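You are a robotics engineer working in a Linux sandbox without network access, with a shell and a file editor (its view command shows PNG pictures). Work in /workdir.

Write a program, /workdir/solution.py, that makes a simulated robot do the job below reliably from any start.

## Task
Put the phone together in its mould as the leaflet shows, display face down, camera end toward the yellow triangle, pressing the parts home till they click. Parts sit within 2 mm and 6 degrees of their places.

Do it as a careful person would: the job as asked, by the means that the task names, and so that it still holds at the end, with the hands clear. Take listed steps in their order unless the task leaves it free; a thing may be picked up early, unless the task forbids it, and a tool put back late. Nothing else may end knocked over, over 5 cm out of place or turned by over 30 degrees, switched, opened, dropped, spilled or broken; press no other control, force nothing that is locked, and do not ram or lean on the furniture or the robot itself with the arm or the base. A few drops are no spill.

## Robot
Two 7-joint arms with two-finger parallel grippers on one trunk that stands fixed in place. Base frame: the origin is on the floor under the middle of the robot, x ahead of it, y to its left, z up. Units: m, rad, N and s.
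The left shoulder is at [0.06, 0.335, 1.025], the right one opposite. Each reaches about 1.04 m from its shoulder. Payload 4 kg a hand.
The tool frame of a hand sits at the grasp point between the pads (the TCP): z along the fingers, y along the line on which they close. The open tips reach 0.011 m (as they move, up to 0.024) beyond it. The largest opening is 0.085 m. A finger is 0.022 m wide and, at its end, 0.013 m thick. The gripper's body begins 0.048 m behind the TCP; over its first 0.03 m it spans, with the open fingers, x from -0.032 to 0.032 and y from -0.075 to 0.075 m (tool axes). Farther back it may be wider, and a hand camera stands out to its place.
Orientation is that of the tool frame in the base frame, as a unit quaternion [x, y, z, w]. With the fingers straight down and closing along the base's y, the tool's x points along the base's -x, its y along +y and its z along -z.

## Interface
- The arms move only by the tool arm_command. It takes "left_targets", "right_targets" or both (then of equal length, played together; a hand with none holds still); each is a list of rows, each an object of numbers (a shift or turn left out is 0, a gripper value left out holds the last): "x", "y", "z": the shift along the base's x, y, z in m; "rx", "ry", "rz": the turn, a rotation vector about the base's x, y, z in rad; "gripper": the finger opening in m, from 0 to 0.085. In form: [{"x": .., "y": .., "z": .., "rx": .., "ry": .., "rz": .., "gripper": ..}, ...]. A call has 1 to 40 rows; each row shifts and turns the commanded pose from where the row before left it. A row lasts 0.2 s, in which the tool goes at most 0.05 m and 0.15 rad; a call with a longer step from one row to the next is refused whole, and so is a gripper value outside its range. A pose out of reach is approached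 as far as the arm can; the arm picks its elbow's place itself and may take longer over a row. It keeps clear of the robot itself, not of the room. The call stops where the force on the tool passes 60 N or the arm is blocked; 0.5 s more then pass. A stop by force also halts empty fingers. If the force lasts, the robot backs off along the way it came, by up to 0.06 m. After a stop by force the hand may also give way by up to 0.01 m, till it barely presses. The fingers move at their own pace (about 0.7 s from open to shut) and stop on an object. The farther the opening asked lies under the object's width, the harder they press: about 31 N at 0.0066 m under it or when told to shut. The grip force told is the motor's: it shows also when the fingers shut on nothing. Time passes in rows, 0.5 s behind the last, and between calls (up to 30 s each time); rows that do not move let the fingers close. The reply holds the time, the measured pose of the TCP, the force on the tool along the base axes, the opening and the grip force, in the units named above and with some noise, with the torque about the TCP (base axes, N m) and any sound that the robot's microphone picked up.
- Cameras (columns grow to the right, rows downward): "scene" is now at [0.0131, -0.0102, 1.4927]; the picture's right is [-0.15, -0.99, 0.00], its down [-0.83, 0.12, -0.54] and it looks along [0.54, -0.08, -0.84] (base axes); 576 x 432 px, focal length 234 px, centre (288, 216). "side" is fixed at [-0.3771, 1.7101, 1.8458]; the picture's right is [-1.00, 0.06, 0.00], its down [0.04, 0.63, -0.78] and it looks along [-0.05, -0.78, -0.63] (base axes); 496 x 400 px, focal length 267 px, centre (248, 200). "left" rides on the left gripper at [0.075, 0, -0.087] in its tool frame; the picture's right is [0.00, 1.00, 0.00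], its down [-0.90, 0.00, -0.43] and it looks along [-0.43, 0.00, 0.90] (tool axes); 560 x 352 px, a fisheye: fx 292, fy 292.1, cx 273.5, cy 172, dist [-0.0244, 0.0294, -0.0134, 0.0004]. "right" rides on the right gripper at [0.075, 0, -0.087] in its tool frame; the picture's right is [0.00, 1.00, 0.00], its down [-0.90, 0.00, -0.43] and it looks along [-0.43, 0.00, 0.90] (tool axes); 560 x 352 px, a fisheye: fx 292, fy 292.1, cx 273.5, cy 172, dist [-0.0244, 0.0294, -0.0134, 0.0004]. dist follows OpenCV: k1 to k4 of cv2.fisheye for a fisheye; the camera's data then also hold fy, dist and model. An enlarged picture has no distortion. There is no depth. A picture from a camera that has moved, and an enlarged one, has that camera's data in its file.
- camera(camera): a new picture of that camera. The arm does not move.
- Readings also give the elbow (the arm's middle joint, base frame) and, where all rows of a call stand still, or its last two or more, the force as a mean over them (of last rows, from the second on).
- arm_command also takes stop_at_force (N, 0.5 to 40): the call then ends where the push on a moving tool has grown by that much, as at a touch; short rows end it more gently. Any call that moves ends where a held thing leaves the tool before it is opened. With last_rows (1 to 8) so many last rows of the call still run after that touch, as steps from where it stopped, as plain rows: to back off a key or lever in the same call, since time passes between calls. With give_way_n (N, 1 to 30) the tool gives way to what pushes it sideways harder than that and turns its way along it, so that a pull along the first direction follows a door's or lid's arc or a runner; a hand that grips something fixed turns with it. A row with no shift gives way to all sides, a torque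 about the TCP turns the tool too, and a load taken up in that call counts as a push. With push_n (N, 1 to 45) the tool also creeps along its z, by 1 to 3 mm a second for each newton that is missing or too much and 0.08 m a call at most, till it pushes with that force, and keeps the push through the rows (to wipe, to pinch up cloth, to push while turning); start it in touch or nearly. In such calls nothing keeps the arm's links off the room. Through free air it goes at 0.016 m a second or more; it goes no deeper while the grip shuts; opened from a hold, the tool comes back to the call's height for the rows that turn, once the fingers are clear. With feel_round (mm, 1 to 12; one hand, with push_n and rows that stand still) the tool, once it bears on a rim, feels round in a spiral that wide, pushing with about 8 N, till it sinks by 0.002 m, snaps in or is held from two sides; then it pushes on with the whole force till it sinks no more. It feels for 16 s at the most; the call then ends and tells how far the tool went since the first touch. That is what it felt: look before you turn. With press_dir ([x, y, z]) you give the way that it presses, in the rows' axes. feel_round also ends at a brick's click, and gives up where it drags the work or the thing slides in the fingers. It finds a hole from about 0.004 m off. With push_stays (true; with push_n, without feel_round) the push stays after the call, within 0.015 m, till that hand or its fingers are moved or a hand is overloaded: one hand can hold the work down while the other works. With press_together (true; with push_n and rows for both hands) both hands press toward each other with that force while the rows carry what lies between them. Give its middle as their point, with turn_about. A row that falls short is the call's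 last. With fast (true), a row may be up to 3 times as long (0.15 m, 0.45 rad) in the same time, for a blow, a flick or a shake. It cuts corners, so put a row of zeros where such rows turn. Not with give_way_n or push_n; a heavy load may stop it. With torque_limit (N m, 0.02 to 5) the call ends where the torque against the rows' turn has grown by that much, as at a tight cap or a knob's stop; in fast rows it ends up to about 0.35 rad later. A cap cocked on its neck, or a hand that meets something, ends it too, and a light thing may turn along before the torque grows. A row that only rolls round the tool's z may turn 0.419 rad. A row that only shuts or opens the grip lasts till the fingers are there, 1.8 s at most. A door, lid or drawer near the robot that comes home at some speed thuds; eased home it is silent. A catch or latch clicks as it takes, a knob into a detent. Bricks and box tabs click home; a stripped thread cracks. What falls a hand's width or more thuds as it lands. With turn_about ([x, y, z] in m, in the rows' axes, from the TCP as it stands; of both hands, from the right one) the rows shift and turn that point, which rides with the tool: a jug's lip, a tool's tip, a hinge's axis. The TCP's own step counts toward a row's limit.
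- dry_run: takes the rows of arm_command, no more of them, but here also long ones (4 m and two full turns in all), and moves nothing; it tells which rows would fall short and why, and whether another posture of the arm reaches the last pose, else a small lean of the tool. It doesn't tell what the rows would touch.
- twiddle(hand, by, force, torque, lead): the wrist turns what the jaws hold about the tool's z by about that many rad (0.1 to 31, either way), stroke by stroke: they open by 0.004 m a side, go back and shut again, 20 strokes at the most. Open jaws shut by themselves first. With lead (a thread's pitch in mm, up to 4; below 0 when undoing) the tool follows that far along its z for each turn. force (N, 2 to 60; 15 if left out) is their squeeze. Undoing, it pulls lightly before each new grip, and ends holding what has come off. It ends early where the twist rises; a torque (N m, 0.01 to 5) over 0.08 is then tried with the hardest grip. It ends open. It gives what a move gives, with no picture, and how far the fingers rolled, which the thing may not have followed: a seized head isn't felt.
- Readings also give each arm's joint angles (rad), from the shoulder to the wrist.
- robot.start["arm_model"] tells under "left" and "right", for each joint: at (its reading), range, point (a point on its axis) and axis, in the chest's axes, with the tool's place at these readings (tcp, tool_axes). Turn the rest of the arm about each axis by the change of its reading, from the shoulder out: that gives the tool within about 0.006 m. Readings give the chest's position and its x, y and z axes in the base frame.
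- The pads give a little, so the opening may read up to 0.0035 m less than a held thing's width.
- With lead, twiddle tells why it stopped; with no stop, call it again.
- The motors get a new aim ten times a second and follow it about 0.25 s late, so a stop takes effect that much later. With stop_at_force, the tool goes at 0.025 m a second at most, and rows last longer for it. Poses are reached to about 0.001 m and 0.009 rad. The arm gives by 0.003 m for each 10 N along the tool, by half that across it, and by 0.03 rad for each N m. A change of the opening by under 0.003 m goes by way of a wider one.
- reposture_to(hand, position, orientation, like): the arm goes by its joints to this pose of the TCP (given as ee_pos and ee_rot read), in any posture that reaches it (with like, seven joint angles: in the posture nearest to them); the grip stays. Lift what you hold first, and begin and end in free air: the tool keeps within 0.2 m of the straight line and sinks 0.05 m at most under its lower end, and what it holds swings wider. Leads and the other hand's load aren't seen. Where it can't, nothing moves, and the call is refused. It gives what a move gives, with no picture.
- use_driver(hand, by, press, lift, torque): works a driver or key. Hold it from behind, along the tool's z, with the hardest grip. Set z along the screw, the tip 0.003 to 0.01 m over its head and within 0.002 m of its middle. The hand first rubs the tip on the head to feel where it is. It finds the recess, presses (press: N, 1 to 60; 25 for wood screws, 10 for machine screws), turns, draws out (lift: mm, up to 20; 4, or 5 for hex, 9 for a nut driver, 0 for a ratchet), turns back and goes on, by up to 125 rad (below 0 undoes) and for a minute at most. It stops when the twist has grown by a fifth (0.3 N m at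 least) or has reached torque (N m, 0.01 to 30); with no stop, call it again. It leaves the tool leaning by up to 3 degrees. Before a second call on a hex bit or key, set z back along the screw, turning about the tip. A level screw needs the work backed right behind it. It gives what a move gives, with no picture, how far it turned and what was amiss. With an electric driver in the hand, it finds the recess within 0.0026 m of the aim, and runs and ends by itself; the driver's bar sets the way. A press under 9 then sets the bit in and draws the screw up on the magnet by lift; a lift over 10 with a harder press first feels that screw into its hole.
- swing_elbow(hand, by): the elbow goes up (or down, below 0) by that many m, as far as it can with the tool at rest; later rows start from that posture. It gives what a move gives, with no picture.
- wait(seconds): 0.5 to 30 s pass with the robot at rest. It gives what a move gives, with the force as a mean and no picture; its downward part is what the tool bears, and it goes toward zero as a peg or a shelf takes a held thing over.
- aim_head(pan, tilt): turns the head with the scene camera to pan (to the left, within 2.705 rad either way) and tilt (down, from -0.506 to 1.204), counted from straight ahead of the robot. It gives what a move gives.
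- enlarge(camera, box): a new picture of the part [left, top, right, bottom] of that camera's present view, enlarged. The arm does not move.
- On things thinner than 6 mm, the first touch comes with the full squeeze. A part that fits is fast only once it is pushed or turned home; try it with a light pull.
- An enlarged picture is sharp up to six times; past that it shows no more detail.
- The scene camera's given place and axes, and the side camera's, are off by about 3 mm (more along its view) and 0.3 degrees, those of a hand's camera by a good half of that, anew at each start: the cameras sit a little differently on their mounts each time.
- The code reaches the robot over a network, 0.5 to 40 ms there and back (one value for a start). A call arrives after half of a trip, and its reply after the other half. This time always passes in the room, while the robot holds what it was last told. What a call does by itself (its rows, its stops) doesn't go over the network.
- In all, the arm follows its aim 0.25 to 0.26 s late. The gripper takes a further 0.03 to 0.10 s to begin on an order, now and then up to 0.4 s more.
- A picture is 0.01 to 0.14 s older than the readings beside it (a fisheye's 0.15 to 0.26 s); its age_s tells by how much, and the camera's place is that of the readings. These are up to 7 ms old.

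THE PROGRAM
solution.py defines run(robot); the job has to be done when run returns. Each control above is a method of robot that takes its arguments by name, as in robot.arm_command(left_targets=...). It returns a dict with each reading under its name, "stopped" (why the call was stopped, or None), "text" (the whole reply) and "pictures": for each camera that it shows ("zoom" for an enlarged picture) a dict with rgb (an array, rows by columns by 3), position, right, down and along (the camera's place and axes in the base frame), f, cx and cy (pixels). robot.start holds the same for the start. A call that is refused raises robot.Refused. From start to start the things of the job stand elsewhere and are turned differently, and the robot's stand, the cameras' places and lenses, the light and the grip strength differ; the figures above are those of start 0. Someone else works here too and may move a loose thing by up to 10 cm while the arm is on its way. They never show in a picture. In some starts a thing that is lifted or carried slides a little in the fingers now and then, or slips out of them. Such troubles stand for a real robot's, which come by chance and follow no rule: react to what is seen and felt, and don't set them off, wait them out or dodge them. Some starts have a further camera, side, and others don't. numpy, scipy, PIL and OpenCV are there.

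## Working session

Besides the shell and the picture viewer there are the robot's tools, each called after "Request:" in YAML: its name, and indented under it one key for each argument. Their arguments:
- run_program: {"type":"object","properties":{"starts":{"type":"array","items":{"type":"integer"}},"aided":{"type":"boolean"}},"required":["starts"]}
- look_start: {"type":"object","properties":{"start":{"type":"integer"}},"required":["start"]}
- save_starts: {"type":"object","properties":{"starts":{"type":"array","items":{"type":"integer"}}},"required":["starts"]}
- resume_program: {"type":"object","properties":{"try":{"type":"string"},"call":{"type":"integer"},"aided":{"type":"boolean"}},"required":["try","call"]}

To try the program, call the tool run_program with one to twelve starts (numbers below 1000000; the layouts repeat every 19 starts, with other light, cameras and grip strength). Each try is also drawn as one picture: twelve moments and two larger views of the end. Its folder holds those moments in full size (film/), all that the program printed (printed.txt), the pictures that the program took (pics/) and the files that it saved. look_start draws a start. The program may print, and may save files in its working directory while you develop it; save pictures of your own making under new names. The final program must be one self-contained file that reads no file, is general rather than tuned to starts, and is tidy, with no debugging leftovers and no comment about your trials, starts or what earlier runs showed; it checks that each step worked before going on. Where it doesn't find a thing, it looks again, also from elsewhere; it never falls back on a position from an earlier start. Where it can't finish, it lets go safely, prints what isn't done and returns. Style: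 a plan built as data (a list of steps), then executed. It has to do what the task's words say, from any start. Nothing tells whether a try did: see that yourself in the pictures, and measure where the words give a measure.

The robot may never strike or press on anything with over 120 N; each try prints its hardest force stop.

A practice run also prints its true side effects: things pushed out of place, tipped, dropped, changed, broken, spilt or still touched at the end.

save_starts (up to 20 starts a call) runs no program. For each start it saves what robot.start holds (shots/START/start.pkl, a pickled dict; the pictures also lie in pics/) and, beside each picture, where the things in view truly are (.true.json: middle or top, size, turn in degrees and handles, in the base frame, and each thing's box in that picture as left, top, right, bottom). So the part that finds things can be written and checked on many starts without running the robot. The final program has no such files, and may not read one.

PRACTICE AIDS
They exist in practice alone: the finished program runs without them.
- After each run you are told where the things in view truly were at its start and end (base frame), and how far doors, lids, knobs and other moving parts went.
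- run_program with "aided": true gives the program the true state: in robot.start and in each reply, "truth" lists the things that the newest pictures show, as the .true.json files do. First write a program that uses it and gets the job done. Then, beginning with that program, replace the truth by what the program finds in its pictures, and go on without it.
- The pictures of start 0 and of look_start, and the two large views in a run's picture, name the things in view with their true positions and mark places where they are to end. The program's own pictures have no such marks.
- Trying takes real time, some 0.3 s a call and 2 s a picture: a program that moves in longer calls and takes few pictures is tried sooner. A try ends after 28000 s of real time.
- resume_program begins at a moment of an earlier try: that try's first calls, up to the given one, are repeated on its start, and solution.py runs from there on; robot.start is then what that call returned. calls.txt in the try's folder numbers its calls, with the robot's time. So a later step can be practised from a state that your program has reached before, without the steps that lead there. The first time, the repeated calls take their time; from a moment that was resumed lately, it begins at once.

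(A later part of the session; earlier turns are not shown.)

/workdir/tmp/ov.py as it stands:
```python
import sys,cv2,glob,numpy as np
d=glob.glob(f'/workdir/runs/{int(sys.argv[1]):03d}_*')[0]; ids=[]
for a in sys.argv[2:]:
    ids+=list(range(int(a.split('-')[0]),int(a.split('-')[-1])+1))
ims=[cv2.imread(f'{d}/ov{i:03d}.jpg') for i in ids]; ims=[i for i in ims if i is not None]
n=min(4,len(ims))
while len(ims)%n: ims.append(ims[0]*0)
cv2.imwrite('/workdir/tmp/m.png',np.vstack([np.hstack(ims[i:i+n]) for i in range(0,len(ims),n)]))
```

```bash
cd /workdir; grep -v "score\|ov[0-9]* locate\|TRUTH" runs/024_start0/log.txt | sed -n '1,175p' | cut -c1-205 | sed 's/deg \[-\?0\. *-\?0\. /d[/; s/  */ /g; s/ F=.*//'
```

```text
== 0 display (call 89)
 likeliest [(0.83, (-187, -67)), (0.36, (-42, 58)), (0.32, (64, 59)), (0.31, (49, 60))] 4s
 tri z -4.2 gap 0.1
 ov3 inspect display s=0.68 at [-189.56 -66.02 -5.29] d[ 0.66] moved [-0.13 0.49 -1.07]
 ov4 inspect display s=0.76 at [-189.42 -66.07 -5. ] d[ 0.51] moved [ 0.14 0.11 -0. ]
 [104] settle(4): 0.0 miss [-0.21 0.27 -0.27] [-0. 0. -2.] tips [-189.15 -65.86 -5.5 ] w=64.9 gf=0.1
 [105] grip(1): tips [-189.15 -65.86 -6.65] w=59.9 gf=18.1
 ov5 in_hand display s=0.78 at [-189.76 -66.93 26.16] deg [-0.02 -0. 0.71] moved [-0. 0.04 -0.04]
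 ov6 in_hand display s=0.83 at [-0.07 0.32 9.33] deg [-0.03 -0. -0.56] moved [-0.01 -0.01 -0.03]
 ov7 register mould s=1.00 at [-0.04 -0.07 -0. ] d[ 0.01] moved [-0.04 -0.07 -0. ]
 [113] drop_of(0): 0.50
 [144] settle(30): 0.0 miss [-0.56 -0.23 -0.23] [ 0. 3. -2.] tips [ 0.14 0.67 -0.85] w=59.9 gf=18.2
 ov8 in_hand display s=0.87 at [-0.28 0.52 0.71] deg [ 0.19 -0.01 0.1 ] moved [-0.01 0.04 -0.02]
 ov9 register mould s=1.00 at [-0.04 0.36 -0. ] d[ 0.] moved [ 0. 0.03 -0. ]
 [147] grip(1): tips [ 0.34 -0.07 -0.44] w=61.6 gf=0.0
 ov10 register mould s=1.00 at [-0.05 0.21 -0. ] d[ 0.01] moved [-0.01 -0.15 -0. ]
 ov11 examine display s=0.84 at [-0.27 0.56 -0.01] deg [-0.17 -0.01 0.03] moved [ 0.17 0.2 -0.01]
 [153] examine(5): LIES [-0.22 0.35 -0.01] deg [-0.17 -0.01 0.03]
== done display calls 64 real 104s
== 1 middle frame (call 153)
 likeliest [(0.9, (-100, -65)), (0.48, (-249, 81)), (0.47, (215, -135)), (0.45, (59, 193))] 5s
 tri z -4.3 gap 0.1
 ov14 inspect middle frame s=0.72 at [-99.31 -65.73 -4.33] d[ 0.66] moved [-0.07 0.22 -0.08]
 ov15 inspect middle frame s=0.78 at [-99.24 -65.55 -5. ] d[ 0.71] moved [ 0.07 -0.2 0. ]
 [164] settle(1): 0.0 miss [-0.33 0.02 -0.17] [2. 0. 1.] tips [-99.22 -65.22 -5.16] w=65.4 gf=0.0
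 [165] grip(1): tips [-99.21 -65.22 -6.33] w=60.0 gf=17.1
 ov16 in_hand middle frame s=0.66 at [-99.46 -66.34 25.88] deg [0.03 0. 0.7 ] moved [-0.14 0.01 0.08]
 ov17 in_hand middle frame s=0.67 at [-0.72 0.95 13.16] deg [-0.19 0.01 0.28] moved [ 0.04 -0.05 0.07]
 ov18 register display s=0.82 at [-1.45 0.07 -0. ] d[ 0.12] moved [ 0.02 -0.09 -0. ]
 [173] drop_of(0): 1.49
 [178] settle(4): 0.0 miss [0.08 0.09 0.13] [-2. -1. -3.] tips [-1.26 -0.04 2.37] w=60.0 gf=16.9
 ov19 in_hand middle frame s=0.67 at [-1.34 0.01 3.92] deg [-0.06 0.01 0.28] moved [-0.02 0.02 0.06]
 ov20 register display s=0.00 at [-1.45 0.07 -0. ] d[ 0.12] moved [0. 0. 0.]
 [181] grip(1): tips [-2.43 0.16 2.88] w=62.1 gf=0.3
 ov21 register display s=0.72 at [-0.24 0.04 -0. ] d[ 0.17] moved [ 0.01 -0.03 0. ]
 ov22 examine middle frame s=0.41 at [-0.04 1.67 2.53] deg [ 0.23 -0.02 0.66] moved [0.22 0. 0.03]
 [186] examine(4): LIES [0.21 1.63 0.03] deg [ 0.23 -0.02 0.49]
 [188] grip(1): tips [ 0.38 -5.26 15.81] w=0.0 gf=23.1
 [190] settle(1): 0.0 miss [ 0.03 -0.12 -0.06] [ 2. -2. -6.] tips [-0.13 -5.36 6.11] w=0.0 gf=22.5
 [194] arm_command ['heard: snap']
 [194] bear(4): clicks 1 5.1/0 4.6/0 4.5/3 3.8/4 tips [ 0.27 -5.01 3.81] w=0.0 gf=21.1
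PROUD 0.34
 [198] bear(4): clicks 1 3.3/6 3.2/8 3.1/12 3.1/13 tips [ 0.22 -4.71 3.11] w=0.0 gf=20.7
PROUD -0.18
 [204] bear(6): clicks 1 2.9/19 2.9/23 2.8/26 2.6/31 2.5/38 2.4/41 tips [ 0.17 -4.56 2.41] w=0.0 gf=21.1
PROUD -0.31
 ov23 register display s=0.00 at [-0.24 0.04 -0. ] d[ 0.17] moved [0. 0. 0.]
 ov24 examine middle frame s=0.62 at [0.21 0.58 2.53] deg [ 0.2 -0.01 0.29] moved [ 0.05 -0.26 0.03]
 [210] examine(5): LIES [0.45 0.54 0.03] deg [ 0.2 -0.01 0.12]
== done middle frame calls 57 real 105s
== 2 selfie camera (call 210)
 likeliest [(0.82, (206, -35)), (0.54, (-101, 149)), (0.48, (-205, -12)), (0.43, (205, 14))] 4s
 tri z -4.7 gap 0.3
 ov27 inspect selfie camera s=0.92 at [206.71 -36.11 -4.63] deg [ 0. -0. 1.38] moved [0.11 0.08 0.04]
 ov28 inspect selfie camera s=0.97 at [206.6 -36.02 -5. ] d[ 1.67] moved [-0.11 -0.1 0. ]
 [226] settle(6): 0.0 miss [0.03 0.4 0.38] [ 4. 4. -1.] tips [207. -36.05 -4.47] w=14.9 gf=0.1
 [227] grip(1): tips [206.76 -36.06 -4.28] w=10.4 gf=19.2
 ov29 in_hand selfie camera s=0.71 at [206.45 -36.64 22.8 ] deg [-0.04 -0. 1.55] moved [-0.21 0.08 -0. ]
 ov30 in_hand selfie camera s=0.77 at [13.31 56.65 12.3 ] deg [-0.38 -0.13 -1.9 ] moved [-0.05 -0.02 -0. ]
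 ov31 register middle frame s=0.86 at [0.21 0.61 2.5 ] d[ 0.3] moved [0. 0.03 0. ]
 [235] drop_of(0): 1.77
 [241] settle(5): 0.0 miss [ 0.2 -0.2 0.28] [-2. -1. 0.] tips [14.47 56.79 5.72] w=10.4 gf=19.0
 ov32 in_hand selfie camera s=0.70 at [14.06 56.62 5.1 ] deg [-0.04 0.1 1.56] moved [ 0.04 0.04 -0. ]
 ov33 register middle frame s=0.83 at [0.12 0.5 2.5 ] d[ 0.31] moved [-0.08 0.29 0. ]
 [244] grip(1): tips [14.07 56.69 5.92] w=11.3 gf=0.0
 ov34 register middle frame s=0.85 at [0.12 1.06 2.5 ] d[ 0.29] moved [0. 0.16 0. ]
 ov35 examine selfie camera s=0.95 at [14.15 57.37 3.5 ] deg [ 0.36 -0.06 1.65] moved [ 0.23 -0.01 0. ]
 [248] examine(3): LIES [-0.19 0.24 0. ] deg [ 0.36 -0.06 1.35]
 [250] grip(1): tips [13.92 57.8 20.04] w=0.0 gf=24.9
 [252] settle(1): 0.0 miss [-0.43 0.27 -0.24] [-2. 4. 3.] tips [14.42 57.79 10.74] w=0.0 gf=24.8
 [256] bear(4): clicks 0 9.7/1 8.3/-1 7.8/3 7.9/4 tips [13.93 58.09 7.94] w=0.0 gf=21.1
PROUD 0.02
 [260] bear(4): clicks 0 7.7/7 7.7/9 7.7/11 7.6/13 tips [13.88 58.09 7.64] w=0.0 gf=20.9
PROUD -0.1
 [266] bear(6): clicks 0 7.6/18 7.5/22 7.4/28 7.4/33 7.1/38 7.1/42 tips [13.58 58.24 7.14] w=0.0 gf=21.4
PROUD -0.02
 ov36 register middle frame s=0.85 at [0.16 0.38 2.5 ] d[ 0.31] moved [0.03 0.13 0. ]
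 ov37 examine selfie camera s=0.94 at [14.54 56.24 3.5 ] deg [ 0.41 -0.04 1.92] moved [ 0.19 -0.09 0. ]
 [271] examine(4): LIES [ 0.17 -0.22 0. ] deg [ 0.41 -0.04 1.61]
== done selfie camera calls 61 real 69s
== 3 earpiece (call 271)
 likeliest [(0.89, (207, -83)), (0.57, (205, 12)), (0.55, (-203, -12)), (0.55, (-206, 144))] 4s
 tri z -6.2 gap 0.1
 ov40 inspect earpiece s=0.89 at [208.75 -84.75 -6.28] deg [ 0. -0. 1.31] moved [ 0.03 0.02 -0.09]
 ov41 inspect earpiece s=0.98 at [208.05 -84.76 -5. ] deg [ 0. -0. 1.37] moved [ 0.03 -0.03 0. ]
 [281] settle(2): 0.0 miss [-0.41 0.09 -0.32] [-3. -3. 0.] tips [205.15 -84.42 -3.47] w=15.0 gf=0.0
 [282] grip(1): tips [205.15 -84.42 -3.47] w=9.8 gf=20.0
 ov42 in_hand earpiece s=0.96 at [208.62 -82.99 22. ] d[ 1.56] moved [-0.02 -0.15 -0. ]
 ov43 in_hand earpiece s=0.99 at [-1.66 57.3 13.17] deg [0.16 0.43 0.15] moved [-0.02 0.02 0. ]
 ov44 register middle frame s=0.89 at [0.6 0.65 2.5 ] d[ 0.33] moved [ 0.04 -0.14 0. ]
 [290] drop_of(0): 0.97
 [299] settle(8): 0.0 miss [-0.02 -0.06 -0.32] [-0. 1. 0.] tips [-3.03 56.39 6.33] w=9.8 gf=19.3
 ov45 in_hand earpiece s=0.96 at [ 0.17 56.87 5.3 ] deg [ 0.07 -0.01 0.62] moved [ 0.04 -0. 0. ]
 ov46 register middle frame s=0.89 at [0.6 0.32 2.5 ] deg [ 0. -0. 0.35] moved [-0. 0.07 0. ]
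 [301] drop_of(0): 0.97
 [303] settle(2): 0.0 miss [ 0.04 -0.16 -0.12] [ 2. -6. 4.] tips [-3.2 56.02 6.13] w=9.8 gf=20.0
 ov47 in_hand earpiece s=0.99 at [ 0.06 56.15 4.6 ] deg [-0.35 -0.14 0.11] moved [-0.05 -0.01 0. ]
 ov48 register middle frame s=0.89 at [0.32 0.1 2.5 ] deg [ 0. -0. 0.22] moved [0.12 0.18 0. ]
 [306] grip(1): tips [-3.2 55.92 5.62] w=11.1 gf=0.1
 ov49 register middle frame s=0.87 at [0.37 0.19 2.5 ] deg [ 0. -0. 0.24] moved [0.05 0.09 0. ]
 ov50 examine earpiece s=0.99 at [-0.08 56.25 3.5 ] deg [-0.01 -0.37 -0.31] moved [0.22 0.15 0. ]
 [310] examine(3): LIES [-0.22 0.06 0. ] deg [-0.01 -0.37 -0.55]
 [312] grip(1): tips [-3.23 56.03 19.63] w=0.1 gf=21.7
 [313] settle(0): 0.0 miss [ 0.28 -0.05 0.11] [ 0. -3. 3.] tips [-3.13 55.96 10.03] w=0.1 gf=22.1
 [317] bear(4): clicks 0 8.8/0 7.6/-1 7.6/0 7.4/4 tips [-3.16 56.66 7.43] w=0.1 gf=21.3
PROUD -0.15
 [322] bear(5): clicks 0 7.3/5 7.2/6 7.1/10 7.2/11 7.2/13 tips [-3.23 56.97 7.23] w=0.1 gf=21.2
PROUD -0.16
 [328] bear(6): clicks 0 7.3/18 7.2/21 7.2/26 7.1/33 7.1/37 7.1/41 tips [-3.26 57.13 7.13] w=0.1 gf=20.9
PROUD 0.29
 ov51 register middle frame s=0.90 at [0.42 0.53 2.5 ] deg [ 0. -0. 0.29] moved [ 0.05 -0.06 0. ]
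 ov52 examine earpiece s=1.00 at [-0.07 56.17 3.5 ] deg [-0.03 -0.41 -0.13] moved [ 0.2 -0.02 0. ]
 [333] examine(4): LIES [-0.2 -0.36 0. ] deg [-0.03 -0.41 -0.42]
== done earpiece calls 62 real 74s
== 4 main board (call 333)
 likeliest [(0.69, (-189, 42)), (0.67, (-189, 43)), (0.41, (146, 140)), (0.31, (141, 13))] 2s
 tri z -4.5 gap 0.0
 ov55 inspect main board s=0.79 at [-190.49 43.48 -4.83] d[ 0.97] moved [-0.04 0.11 -0.31]
 ov56 inspect main board s=0.82 at [-190.44 43.63 -5. ] deg [ 0. -0. 1.05] moved [ 0.05 0.06 -0. ]
 [347] settle(3): 0.0 miss [ 0.33 -0.24 0.04] [ 4. -2. 3.] tips [-190.67 42.3 -5.89] w=59.3 gf=0.0
 [348] grip(1): tips [-190.76 42.3 -7.02] w=54.1 gf=17.3
 ov57 in_hand main board s=0.65 at [-190.6 44.62 26.3 ] deg [0. 0.01 0. ] moved [ 0.01 -0. -0. ]
 ov58 in_hand main board s=0.73 at [-1.42 38.29 14.09] deg [-0.11 0.01 0.46] moved [ 0.01 -0.04 0. ]
 ov59 register middle frame s=0.83 at [-0.22 0.6 2.5 ] deg [ 0. -0. 0.23] moved [-0.23 0.07 0. ]
 [356] drop_of(0): 4.54
 [373] settle(16): 0.0 miss [0.03 0.06 0.04] [-4. 0. -2.] tips [ 0.14 35.25 5.98] w=54.1 gf=16.9
 ov60 in_hand main board s=0.72 at [-0.27 37.39 8.1 ] deg [0.02 0.14 0.46] moved [-0.01 -0.03 0. ]
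 ov61 register middle frame s=0.78 at [0.12 1.19 2.5 ] deg [ 0. -0. 0.18] moved [-0.07 -0.22 0. ]
 [375] drop_of(0): 4.54
 [384] settle(9): 0.0 miss [ 0.1 0.04 -0.16] [-2. 2. -1.] tips [ 0.48 35.79 6.18] w=54.1 gf=17.5
 ov62 in_hand main board s=0.76 at [-0.17 37.83 8.01] deg [0.15 0.15 0.17] moved [-0.01 0. 0. ]
 ov63 register middle frame s=0.78 at [-0.16 1.06 2.5 ] deg [ 0. -0. 0.08] moved [ 0.12 -0.13 0. ]
 [387] grip(1): tips [ 0.28 35.79 6.33] w=55.8 gf=0.0
 ov64 register middle frame s=0.77 at [0.13 1.11 2.5 ] deg [ 0. -0. 0.1] moved [-0.11 0.05 0. ]
 ov65 examine main board s=0.74 at [-0.06 38.46 3.5 ] deg [0.17 0.03 0.97] moved [ 0.16 -0.15 0. ]
 [392] examine(4): LIES [-0.12 0.6 0. ] deg [0.17 0.03 0.88]
 [394] grip(1): tips [ 1.55 38.79 17.21] w=0.0 gf=17.5
 [400] settle(5): 0.0 miss [-0.16 -0.26 -0.01] [1. 1. 2.] tips [ 1.68 38.62 8.31] w=0.0 gf=17.1
 [403] arm_command ['heard: snap']
 [403] bear(3): clicks 2 7.2/0 6.8/1 5.6/3 tips [ 2.32 39.15 5.61] w=0.0 gf=20.9
PROUD -0.12
 [408] bear(5): clicks 2 5.6/5 5.5/6 5.4/9 5.3/11 5.3/13 tips [ 2.32 39.25 5.31] w=0.0 gf=20.9
PROUD -0.24
 [410] arm_command ['heard: pop']
 [415] bear(7): clicks 2 5.2/16 4.7/21 4.6/27 4.5/31 4.4/33 4.3/40 4.3/43 tips [ 2.65 39.45 4.31] w=0.0 gf=21.1
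PROUD -0.62
 ov66 register middle frame s=0.83 at [-0.61 0.17 2.5 ] deg [ 0. -0. -0.02] moved [-0.34 -0.15 0. ]
 ov67 examine main board s=0.76 at [-0.54 37.07 3.5 ] deg [-0.01 -0.05 0.83] moved [-0.21 0.01 -0. ]
 [421] examine(5): LIES [ 0.05 0.15 -0. ] deg [-0.01 -0.05 0.85]
== done main board calls 88 real 151s
== 5 wide camera (call 421)
 likeliest [(0.63, (217, 80)), (0.54, (-202, -55)), (0.49, (112, 1)), (0.47, (-203, -24))] 3s
 tri z -5.0 gap 0.1
 ov70 inspect wide camera s=0.89 at [217.3 80.12 -4.99] d[ 1.75] moved [0.04 0.04 0.01]
 ov71 inspect wide camera s=0.88 at [217.26 80.08 -5. ] d[ 1.69] moved [-0.04 -0.05 -0. ]
 [437] settle(6): 0.0 miss [0.15 0.11 0.27] [-2. 4. -1.] tips [217.36 79.93 -4.87] w=14.7 gf=0.2
 [438] grip(1): tips [217.36 79.88 -4.88] w=10.4 gf=19.9
 ov72 in_hand wide camera s=0.76 at [216.53 80.68 23.7 ] deg [-0.05 0. 1.49] moved [ 0.09 -0.19 -0. ]
 ov73 in_hand wide camera s=0.86 at [-4.85 38.58 13. ] deg [-0.23 0. 0.74] moved [-0.02 -0.06 -0. ]
 ov74 register main board s=0.76 at [-0.56 36.9 3.5 ] deg [ 0. -0. 0.62] moved [-0.02 -0.16 -0. ]
 [446] drop_of(0): 1.88
 [458] settle(11): 0.0 miss [-0.18 -0.06 0.27] [-4. -0. -0.] tips [-5.21 38.43 6.02] w=10.4 gf=19.6
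 ov75 in_hand wide camera s=0.92 at [-5.58 39.42 5.9 ] deg [-0.04 0.24 0.85] moved [-0.03 0.05 -0. ]
 ov76 register main board s=0.95 at [-0.35 36.89 3.5 ] deg [ 0. -0. 0.65] moved [ 0.21 -0.01 -0. ]
 [460] drop_of(0): 1.88
 [462] settle(2): 0.0 miss [0.06 0.1 0.07] [-0. -1. 3.] tips [-4.81 38.13 6.22] w=10.4 gf=20.1
 ov77 in_hand wide camera s=0.90 at [-5.18 38.9 6.2 ] deg [-0.08 0.01 0.63] moved [-0. -0.02 -0. ]
 ov78 register main board s=0.90 at [-0.3 36.62 3.5 ] deg [ 0. -0. 0.43] moved [ 0.05 0.12 -0. ]
 [465] grip(1): tips [-4.91 38.13 6.32] w=11.0 gf=0.0
 ov79 register main board s=0.87 at [-0.18 36.81 3.5 ] deg [ 0. -0. 0.48] moved [-0.28 0.19 -0. ]
 ov80 examine wide camera s=0.95 at [-4.94 39.54 4.3 ] deg [ 0.59 -0.09 1.46] moved [-0.12 0.01 0. ]
 [469] examine(3): LIES [0.16 0.62 0. ] deg [ 0.59 -0.09 0.98]
 [471] grip(1): tips [-6.06 39.66 19.14] w=0.0 gf=23.4
 [479] settle(7): 0.0 miss [ 0.27 -0.52 -0.24] [-0. 6. -1.] tips [-5.46 39.27 11.04] w=0.0 gf=23.5
 [481] arm_command ['heard: snap']
```

```bash
cd /workdir && cat > tmp/lg.py <<'E'
import sys,re,glob
# lg.py RUN [first_step last_step] [keys regex]
d=sorted(glob.glob(f'/workdir/runs/{sys.argv[1].zfill(3)}*'))
a,b=(int(sys.argv[2]),int(sys.argv[3])) if len(sys.argv)>3 else (-1,99)
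keys=sys.argv[4] if len(sys.argv)>4 else r'^\S|heard|bear|LIES|drop_of|stopped|rub'
for dd in d:
    print('#',dd); k=-1
    for l in open(dd+'/log.txt'):
        m=re.match(r'== (\d+) ',l)
        if m: k=int(m.group(1))
        if a<=k<=b and re.search(keys,l):
            l=re.sub(r' F=.*','',l.rstrip()); l=re.sub(r'deg \[ ?-?0\. +-?0\. ','d[',l); l=re.sub(r' +',' ',l); l=l.replace('arm_command ','').replace('; the commanded pose is now the measured one','')
            if 'bear' in l: l=re.sub(r' w=.*','',l)
            print(l[:190])
E
python3 tmp/lg.py 24 5 12 '^\S|heard|bear|LIES|stopped|inspect|likeliest' | grep -v PROUD
```

```text
# /workdir/runs/024_start0
== 5 wide camera (call 421)
 likeliest [(0.63, (217, 80)), (0.54, (-202, -55)), (0.49, (112, 1)), (0.47, (-203, -24))] 3s
 ov70 inspect wide camera s=0.89 at [217.3 80.12 -4.99] d[ 1.75] moved [0.04 0.04 0.01]
 ov71 inspect wide camera s=0.88 at [217.26 80.08 -5. ] d[ 1.69] moved [-0.04 -0.05 -0. ]
 [469] examine(3): LIES [0.16 0.62 0. ] deg [ 0.59 -0.09 0.98]
 [481] ['heard: snap']
 [481] bear(2): clicks 1 10.1/0 9.0/1 tips [-5.36 38.77 9.04]
 [487] bear(6): clicks 1 8.8/3 8.7/6 8.6/7 8.4/9 8.3/10 8.1/14 tips [-5.76 39.31 8.14]
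 [491] ['heard: pop']
 [493] bear(6): clicks 1 8.0/17 7.8/22 7.7/27 7.0/31 7.0/34 6.9/40 tips [-6.53 40.38 6.94]
 [498] examine(4): LIES [ 0.02 -0.08 0. ] deg [ 0.33 -0.04 0.11]
== done wide camera calls 77 real 149s
== 6 main camera (call 498)
 likeliest [(0.67, (159, 79)), (0.54, (206, -35)), (0.5, (-201, -79)), (0.41, (-100, 86))] 3s
 ov85 inspect main camera s=0.93 at [159.39 78.83 -4.63] d[ 1.69] moved [-0.11 -0.11 0.03]
 ov86 inspect main camera s=0.96 at [159.69 78.94 -5. ] d[ 1.72] moved [0.09 0.11 0. ]
 [565] ['heard: snap']
 [569] ['heard: snap']
 [573] examine(3): LIES [0.83 0.03 0. ] deg [-0.02 -0.19 -0.15]
 [579] ['heard: snap']
 [579] bear(2): clicks 4 10.5/2 9.3/1 tips [-20.43 39.46 9.34]
 [584] ['heard: pop']
 [585] bear(6): clicks 4 9.1/5 9.0/5 8.8/9 8.7/9 8.2/11 8.2/12 tips [-21.2 40.16 8.24]
 [587] ['heard: pop']
 [592] bear(7): clicks 4 8.0/16 7.2/20 7.3/29 7.4/29 7.4/34 7.3/39 7.3/44 tips [-21.56 40.53 7.34]
 [597] examine(4): LIES [-0.01 -0.07 0. ] deg [-0.02 0.12 -0.41]
== done main camera calls 99 real 198s
== 7 board cover (call 597)
 likeliest [(0.77, (-100, 44)), (0.7, (-100, 43)), (0.49, (102, 146)), (0.45, (202, -35))] 1s
 ov104 inspect board cover s=0.89 at [-100.57 44.09 -4.44] d[ 0.58] moved [-0.08 0.07 -0.08]
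 ov105 inspect board cover s=0.98 at [-100.85 44.01 -5. ] d[ 0.64] moved [ 0.03 -0.07 -0. ]
 [649] examine(3): LIES [-1.23 0.12 0. ] deg [0.11 0.13 5.08]
 [658] ['heard: snap']
 [658] bear(3): clicks 3 10.0/0 9.3/1 8.0/3 tips [14.85 39.58 8.01]
 [659] ['heard: snap']
 [659] bear(1): clicks 4 8.1/3 tips [14.25 40.09 8.11]
 [663] ['heard: pop']
 [669] bear(10): clicks 4 7.6/8 7.4/10 7.4/15 6.8/19 6.7/21 6.6/24 6.5/29 6.5/34 6.4/37 6.4/42 tips [15.32 41.12 6.41]
 [674] examine(4): LIES [-0.17 0.09 0. ] deg [ 0.07 -0.04 4.98]
== done board cover calls 77 real 102s
== 8 vibration motor (call 674)
 likeliest [(0.77, (205, 12)), (0.76, (206, 12)), (0.51, (-101, 151)), (0.51, (-206, -12))] 3s
 ov119 inspect vibration motor s=0.97 at [205.94 12.1 -5.28] d[ 16.51] moved [0.16 0.07 0.06]
 ov120 inspect vibration motor s=0.96 at [205.8 11.79 -5. ] d[ 16.9] moved [-0.17 -0.11 -0. ]
 [712] ['heard: snap']
 [721] examine(3): LIES [-0.21 -0.03 -0. ] deg [-0.24 0.02 -0.01]
 [730] bear(4): clicks 5 9.2/1 7.9/-0 7.4/2 7.3/4 tips [ 22.64 -42.92 7.34]
 [733] bear(3): clicks 5 7.1/8 7.2/11 7.2/13 tips [ 22.29 -42.87 7.24]
 [738] bear(5): clicks 5 7.1/19 7.0/24 7.0/30 6.9/35 6.9/41 tips [ 22.19 -42.82 6.94]
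 [743] examine(4): LIES [-0.41 -0.58 -0. ] deg [-0.01 -0.02 -0.09]
== done vibration motor calls 69 real 94s
== 9 charging board (call 743)
 likeliest [(0.6, (102, 77)), (0.42, (-203, -77)), (0.4, (156, 61)), (0.32, (-197, 77))] 3s
 ov134 inspect charging board s=0.77 at [101.39 77.78 -5.33] d[ 1.28] moved [ 0.04 0.27 -0.39]
 ov135 inspect charging board s=0.92 at [101.35 77.53 -5. ] d[ 1.29] moved [-0.02 -0.03 -0. ]
 [805] examine(3): LIES [-0.16 1.5 -0. ] deg [ 0.08 0.39 -0.92]
 [813] bear(4): clicks 5 8.9/1 8.5/2 8.3/2 7.9/6 tips [ 3.57 -53.64 7.94]
 [816] bear(3): clicks 5 7.9/8 7.9/11 7.8/13 tips [ 3.02 -53.64 7.84]
 [822] bear(6): clicks 5 7.6/18 7.1/23 6.9/29 5.7/32 5.7/37 5.7/42 tips [ 1.93 -52.84 5.74]
 [827] examine(4): LIES [-0.67 1.06 -0. ] deg [-0.51 -0.07 0.07]
== done charging board calls 84 real 123s
== 10 loudspeaker (call 827)
 likeliest [(0.75, (100, 141)), (0.58, (-103, 38)), (0.47, (99, 5)), (0.42, (-103, 39))] 1s
 ov153 inspect loudspeaker s=0.88 at [100.42 141.62 -4.78] d[ 1.4] moved [-0.02 -0.03 -0.07]
 ov154 inspect loudspeaker s=0.91 at [100.59 141.65 -5. ] d[ 1.55] moved [0.05 0.03 0. ]
 [869] examine(3): LIES [ 1.55 -0.08 0. ] deg [0.02 0.2 0.24]
 [878] bear(2): clicks 5 10.4/2 10.1/4 tips [-14.76 -49.85 10.14]
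 [882] bear(4): clicks 5 9.7/5 9.4/8 9.4/11 9.4/13 tips [-15.73 -49.45 9.44]
 [888] bear(6): clicks 5 9.2/16 9.1/20 8.9/26 8.6/32 8.5/37 8.4/46 tips [-16.72 -48.71 8.44]
 [893] examine(4): LIES [ 2.96 -0.19 0. ] deg [-0.08 0.19 0.82]
== done loudspeaker calls 66 real 95s
== 11 port cover (call 893)
 likeliest [(0.73, (158, 143)), (0.57, (-202, -12)), (0.56, (-172, 46)), (0.55, (207, -83))] 2s
 ov166 inspect port cover s=0.98 at [158.24 142.86 -4.47] d[ 1.42] moved [ 0.02 -0.02 -0.12]
 ov167 inspect port cover s=0.98 at [158.56 142.88 -5. ] d[ 1.38] moved [0.04 0.02 0. ]
port cover: it is not seen between the fingers
 likeliest [(0.77, (157, 143)), (0.74, (157, 142)), (0.6, (157, 143)), (0.39, (169, 172)), (0.39, (115, 171))] 1s
 ov172 inspect port cover s=0.97 at [158.22 142.27 -5.01] d[ 1.75] moved [-0.05 -0.04 -0.02]
 ov173 inspect port cover s=0.98 at [158.21 142.23 -5.01] deg [-0.55 0.17 1.72] moved [-0.07 -0.08 -0.02]
 ov174 inspect port cover s=0.97 at [158.28 142.31 -5. ] d[ 1.77] moved [0.06 0.04 0. ]
 [980] examine(3): LIES [0.69 0.44 0. ] deg [-0.03 -0.55 4.96]
 [996] bear(3): clicks 5 10.4/-0 9.4/3 9.4/4 tips [ 4.28 -52.34 9.43]
 [999] ['heard: snap']
 [999] bear(3): clicks 6 9.2/5 8.9/10 8.9/11 tips [ 4.23 -52.14 8.93]
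 [1004] bear(5): clicks 6 9.0/15 8.8/23 8.7/27 8.6/32 8.5/40 tips [ 4.43 -51.99 8.53]
 [1005] ['heard: pop']
 [1008] examine(3): LIES [0.79 0.36 0. ] deg [-0.02 -0.54 4.53]
== done port cover calls 115 real 184s
== 12 battery (call 1008)
 likeliest [(0.82, (-191, 117)), (0.55, (-195, -38)), (0.35, (58, -16)), (0.34, (59, 64))] 2s
 ov188 inspect battery s=0.86 at [-191.28 117.61 -4.38] d[ 0.68] moved [ 0.02 -0.17 0.08]
 ov189 inspect battery s=0.89 at [-191.29 118.07 -5. ] d[ 0.64] moved [-0.02 0.12 0. ]
 [1045] examine(3): LIES [-0.63 1.98 -0. ] deg [-0.18 0.01 -0.15]
 [1056] bear(3): clicks 4 9.8/0 9.8/2 9.7/4 tips [-4.38 -6.14 9.71]
 [1059] bear(3): clicks 4 9.6/7 9.3/9 9.2/12 tips [-3.83 -5.5 9.21]
 [1062] ['heard: snap']
 [1062] bear(3): clicks 5 9.1/16 9.0/22 8.5/24 tips [-3.27 -4.65 8.51]
 [1063] ['heard: pop']
 [1066] examine(3): LIES [1.79 2.54 0. ] deg [-0.05 0.04 -0.74]
== done battery calls 58 real 85s
```

```bash
cd /workdir && python3 tmp/lg.py 24 8 10 'register|in_hand|examine|settle|heard|grip|^==' | cut -c1-150
```

```text
# /workdir/runs/024_start0
== 8 vibration motor (call 674)
 [687] settle(3): 0.0 miss [-0.07 -0.16 0.07] [ 6. 0. -3.] tips [205.64 11.85 -4.08] w=14.1 gf=0.1
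 [688] grip(1): tips [206.44 11.75 -3.97] w=9.8 gf=21.7
 ov121 in_hand vibration motor s=0.85 at [206.67 11.8 23.4 ] deg [ 0.1 -0.08 0.06] moved [ 0.18 0.07 -0. ]
 ov122 in_hand vibration motor s=0.84 at [ 21.92 -44.26 12.89] deg [-0.35 -0.04 -0.28] moved [-0.05 0. -0. ]
 ov123 register middle frame s=0.83 at [-0.7 -0.34 2.5 ] d[ 0.19] moved [-0.09 -0.1 -0. ]
 [705] settle(8): 0.0 miss [ 0.15 -0.12 -0.43] [-3. -0. 2.] tips [ 21.89 -44.52 6.43] w=9.8 gf=22.7
 ov124 in_hand vibration motor s=0.84 at [ 21.52 -44.38 5.4 ] deg [0. 0.22 0.06] moved [ 0. 0.03 -0. ]
 ov125 register middle frame s=0.80 at [-0.25 0.27 2.5 ] d[ 0.35] moved [ 0.05 0.21 -0. ]
 [712] ['heard: snap']
 [714] settle(7): 0.0 miss [0.04 0.01 0.17] [ 4. -2. 3.] tips [ 22.59 -43.77 5.82] w=9.8 gf=23.1
 ov126 in_hand vibration motor s=0.84 at [ 22.22 -43.63 4.79] deg [-0.11 -0.2 0.18] moved [ 0. 0. -0.]
 ov127 register middle frame s=0.76 at [-0.38 0.01 2.5 ] d[ 0.39] moved [-0.13 0.14 -0. ]
 [717] grip(1): tips [ 22.64 -44.17 5.72] w=10.5 gf=0.2
 ov128 register middle frame s=0.84 at [-0.14 -0.04 2.5 ] d[ 0.4] moved [-0.16 0.35 0. ]
 ov129 examine vibration motor s=0.96 at [ 22.26 -43.92 3.5 ] deg [-0.24 0.02 0.39] moved [ 0.04 -0.08 -0. ]
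 [721] examine(3): LIES [-0.21 -0.03 -0. ] deg [-0.24 0.02 -0.01]
 [723] grip(1): tips [ 22.49 -43.87 20.14] w=0.0 gf=23.4
 [726] settle(2): 0.0 miss [-0.16 0.48 -0.14] [ 6. -2. -5.] tips [ 22.73 -43.76 10.34] w=0.0 gf=23.1
 ov130 register middle frame s=0.82 at [-0.59 0.04 2.5 ] d[ 0.49] moved [-0.05 0.09 0. ]
 ov131 examine vibration motor s=0.92 at [ 21.68 -44.35 3.5 ] deg [-0.01 -0.02 0.4 ] moved [ 0.01 -0.06 -0. ]
 [743] examine(4): LIES [-0.41 -0.58 -0. ] deg [-0.01 -0.02 -0.09]
== done vibration motor calls 69 real 94s
== 9 charging board (call 743)
 [753] settle(2): 0.0 miss [-0.4 0.2 0.26] [-0. 0. 4.] tips [101.79 67.44 -4.28] w=14.2 gf=0.1
 [754] grip(1): tips [101.69 67.44 -3.96] w=8.7 gf=22.7
 ov136 in_hand charging board s=0.80 at [100.73 77.73 23.4 ] deg [ 0.02 -0. 1.86] moved [ 0.07 -0.1 0. ]
 ov137 in_hand charging board s=0.82 at [ 7.17 -49.96 9.86] deg [-0.18 0.23 0.57] moved [0.01 0.03 0. ]
 ov138 register middle frame s=0.79 at [-0.2 -0.38 2.5 ] d[ 0.48] moved [-0.02 -0.02 -0. ]
 [768] settle(5): 0.0 miss [-0.1 0.22 0.06] [-2. 3. -2.] tips [ 7.91 -60.34 5.94] w=8.7 gf=23.0
 ov139 in_hand charging board s=0.86 at [ 7.45 -50.27 5.02] deg [0.19 0.11 0.81] moved [0.03 0.03 0. ]
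 ov140 register middle frame s=0.52 at [-1. -0.55 2.5 ] d[ 0.48] moved [-0. -0.17 -0. ]
 [771] settle(1): 0.0 miss [-0.11 0.09 -0.14] [2. 3. 0.] tips [ 6.91 -60.54 6.14] w=8.7 gf=22.5
 ov141 in_hand charging board s=0.86 at [ 6.77 -50.42 5.1 ] deg [ 0.1 -0.12 0.81] moved [ 0.05 -0. 0. ]
 ov142 register middle frame s=0.66 at [-1.81 0.19 2.5 ] d[ 0.48] moved [-0. 0.35 0. ]
 [779] settle(6): 0.0 miss [ 0.13 -0.19 -0.24] [-2. -0. 4.] tips [ 5.71 -60.04 6.24] w=8.7 gf=22.4
 ov143 in_hand charging board s=0.85 at [ 5.61 -50.08 5.18] deg [ 0.02 0.11 -0.08] moved [ 0.04 -0.01 0. ]
 ov144 register middle frame s=0.77 at [-3.12 0.15 2.5 ] d[ 0.49] moved [-0.12 0.37 0. ]
 [792] settle(11): 0.0 miss [-0.01 0.01 -0.44] [-6. 0. -0.] tips [ 4.61 -59.93 6.44] w=8.7 gf=22.4
 ov145 in_hand charging board s=0.84 at [ 4.4 -49.89 5.28] deg [0.05 0.34 0.37] moved [-0. -0.01 0. ]
 ov146 register middle frame s=0.56 at [-3.92 -0.56 2.5 ] d[ 0.47] moved [-0. -0.31 -0. ]
 [800] settle(6): 0.0 miss [-0.17 -0.02 -0.44] [ 6. -1. -2.] tips [ 3.8 -60.48 6.44] w=8.7 gf=22.7
 [801] grip(1): tips [ 4.51 -60.48 6.43] w=9.6 gf=0.1
 ov147 register middle frame s=0.42 at [-4.62 0.52 2.5 ] d[ 0.47] moved [-0.3 0.28 0. ]
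 ov148 examine charging board s=0.81 at [ 3.53 -49.1 3.5 ] deg [ 0.08 0.39 -0.44] moved [-0.15 -0.11 -0. ]
 [805] examine(3): LIES [-0.16 1.5 -0. ] deg [ 0.08 0.39 -0.92]
 [807] grip(1): tips [ 4.02 -54.84 19.34] w=0.0 gf=25.1
 [809] settle(1): 0.0 miss [ 0.18 0.1 -0.14] [ 4. 4. -2.] tips [ 3.67 -54.29 9.74] w=0.0 gf=25.7
 ov149 register middle frame s=0.44 at [-4.55 0.28 2.5 ] d[ 0.43] moved [-0.23 0.45 0. ]
 ov150 examine charging board s=0.92 at [ 3.02 -49.55 3.5 ] deg [-0.51 -0.08 0.54] moved [ 0.13 0.26 -0. ]
 [827] examine(4): LIES [-0.67 1.06 -0. ] deg [-0.51 -0.07 0.07]
== done charging board calls 84 real 123s
== 10 loudspeaker (call 827)
 [840] settle(4): 0.0 miss [-0.05 -0.03 -0.11] [-7. -2. 1.] tips [100.56 141.71 -2.9 ] w=26.8 gf=0.1
 [841] grip(1): tips [100.45 141.51 -3.18] w=21.7 gf=18.1
 ov155 in_hand loudspeaker s=0.84 at [100.94 141.78 22.9 ] deg [-0. 0.01 2.11] moved [0.05 0.17 0. ]
 ov156 in_hand loudspeaker s=0.88 at [-15.71 -50.54 12.6 ] deg [-0.01 -0.13 0.5 ] moved [ 0.01 -0.03 -0. ]
 ov157 register middle frame s=0.26 at [-2.97 0.18 2.5 ] d[ 0.5] moved [-0.24 0.34 0. ]
 [862] settle(12): 0.7 miss [ 0.11 0.09 -0.71] [ 2. 3. -3.] tips [-15.83 -51.01 6.72] w=21.7 gf=18.2
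 ov158 in_hand loudspeaker s=0.84 at [-15.8 -50.89 4.8 ] deg [ 0.07 -0.2 0.67] moved [-0.03 0.01 0. ]
 ov159 register middle frame s=0.33 at [-3.14 -0.23 2.5 ] d[ 0.51] moved [-0.42 0.33 -0. ]
 [865] grip(1): tips [-16.09 -51.25 5.88] w=23.0 gf=0.1
 ov160 register middle frame s=0.36 at [-4.24 -0.03 2.5 ] d[ 0.33] moved [0.49 0.13 0. ]
 ov161 examine loudspeaker s=0.70 at [-14.15 -50.83 3.5 ] deg [0.02 0.2 0.71] moved [ 0.35 -0.08 0. ]
 [869] examine(3): LIES [ 1.55 -0.08 0. ] deg [0.02 0.2 0.24]
 [871] grip(1): tips [-13.85 -50.35 19.54] w=0.0 gf=25.4
 [876] settle(4): 0.0 miss [-0.54 -0.07 -0.04] [ 0. -6. -1.] tips [-14.22 -50.29 10.74] w=0.0 gf=20.7
 ov162 register middle frame s=0.39 at [-4.4 -0.08 2.5 ] d[ 0.39] moved [0.32 0.09 0. ]
 ov163 examine loudspeaker s=0.80 at [-12.74 -50.93 3.5 ] deg [-0.09 0.19 1.3 ] moved [ 0.16 -0.19 0. ]
 [893] examine(4): LIES [ 2.96 -0.19 0. ] deg [-0.08 0.19 0.82]
== done loudspeaker calls 66 real 95s
```

```bash
cd /workdir && rm -f tmp/m.png; python3 tmp/ov.py 24 137-140 142 144 147 150 159 160 163 131
```

```text
(no output)
```

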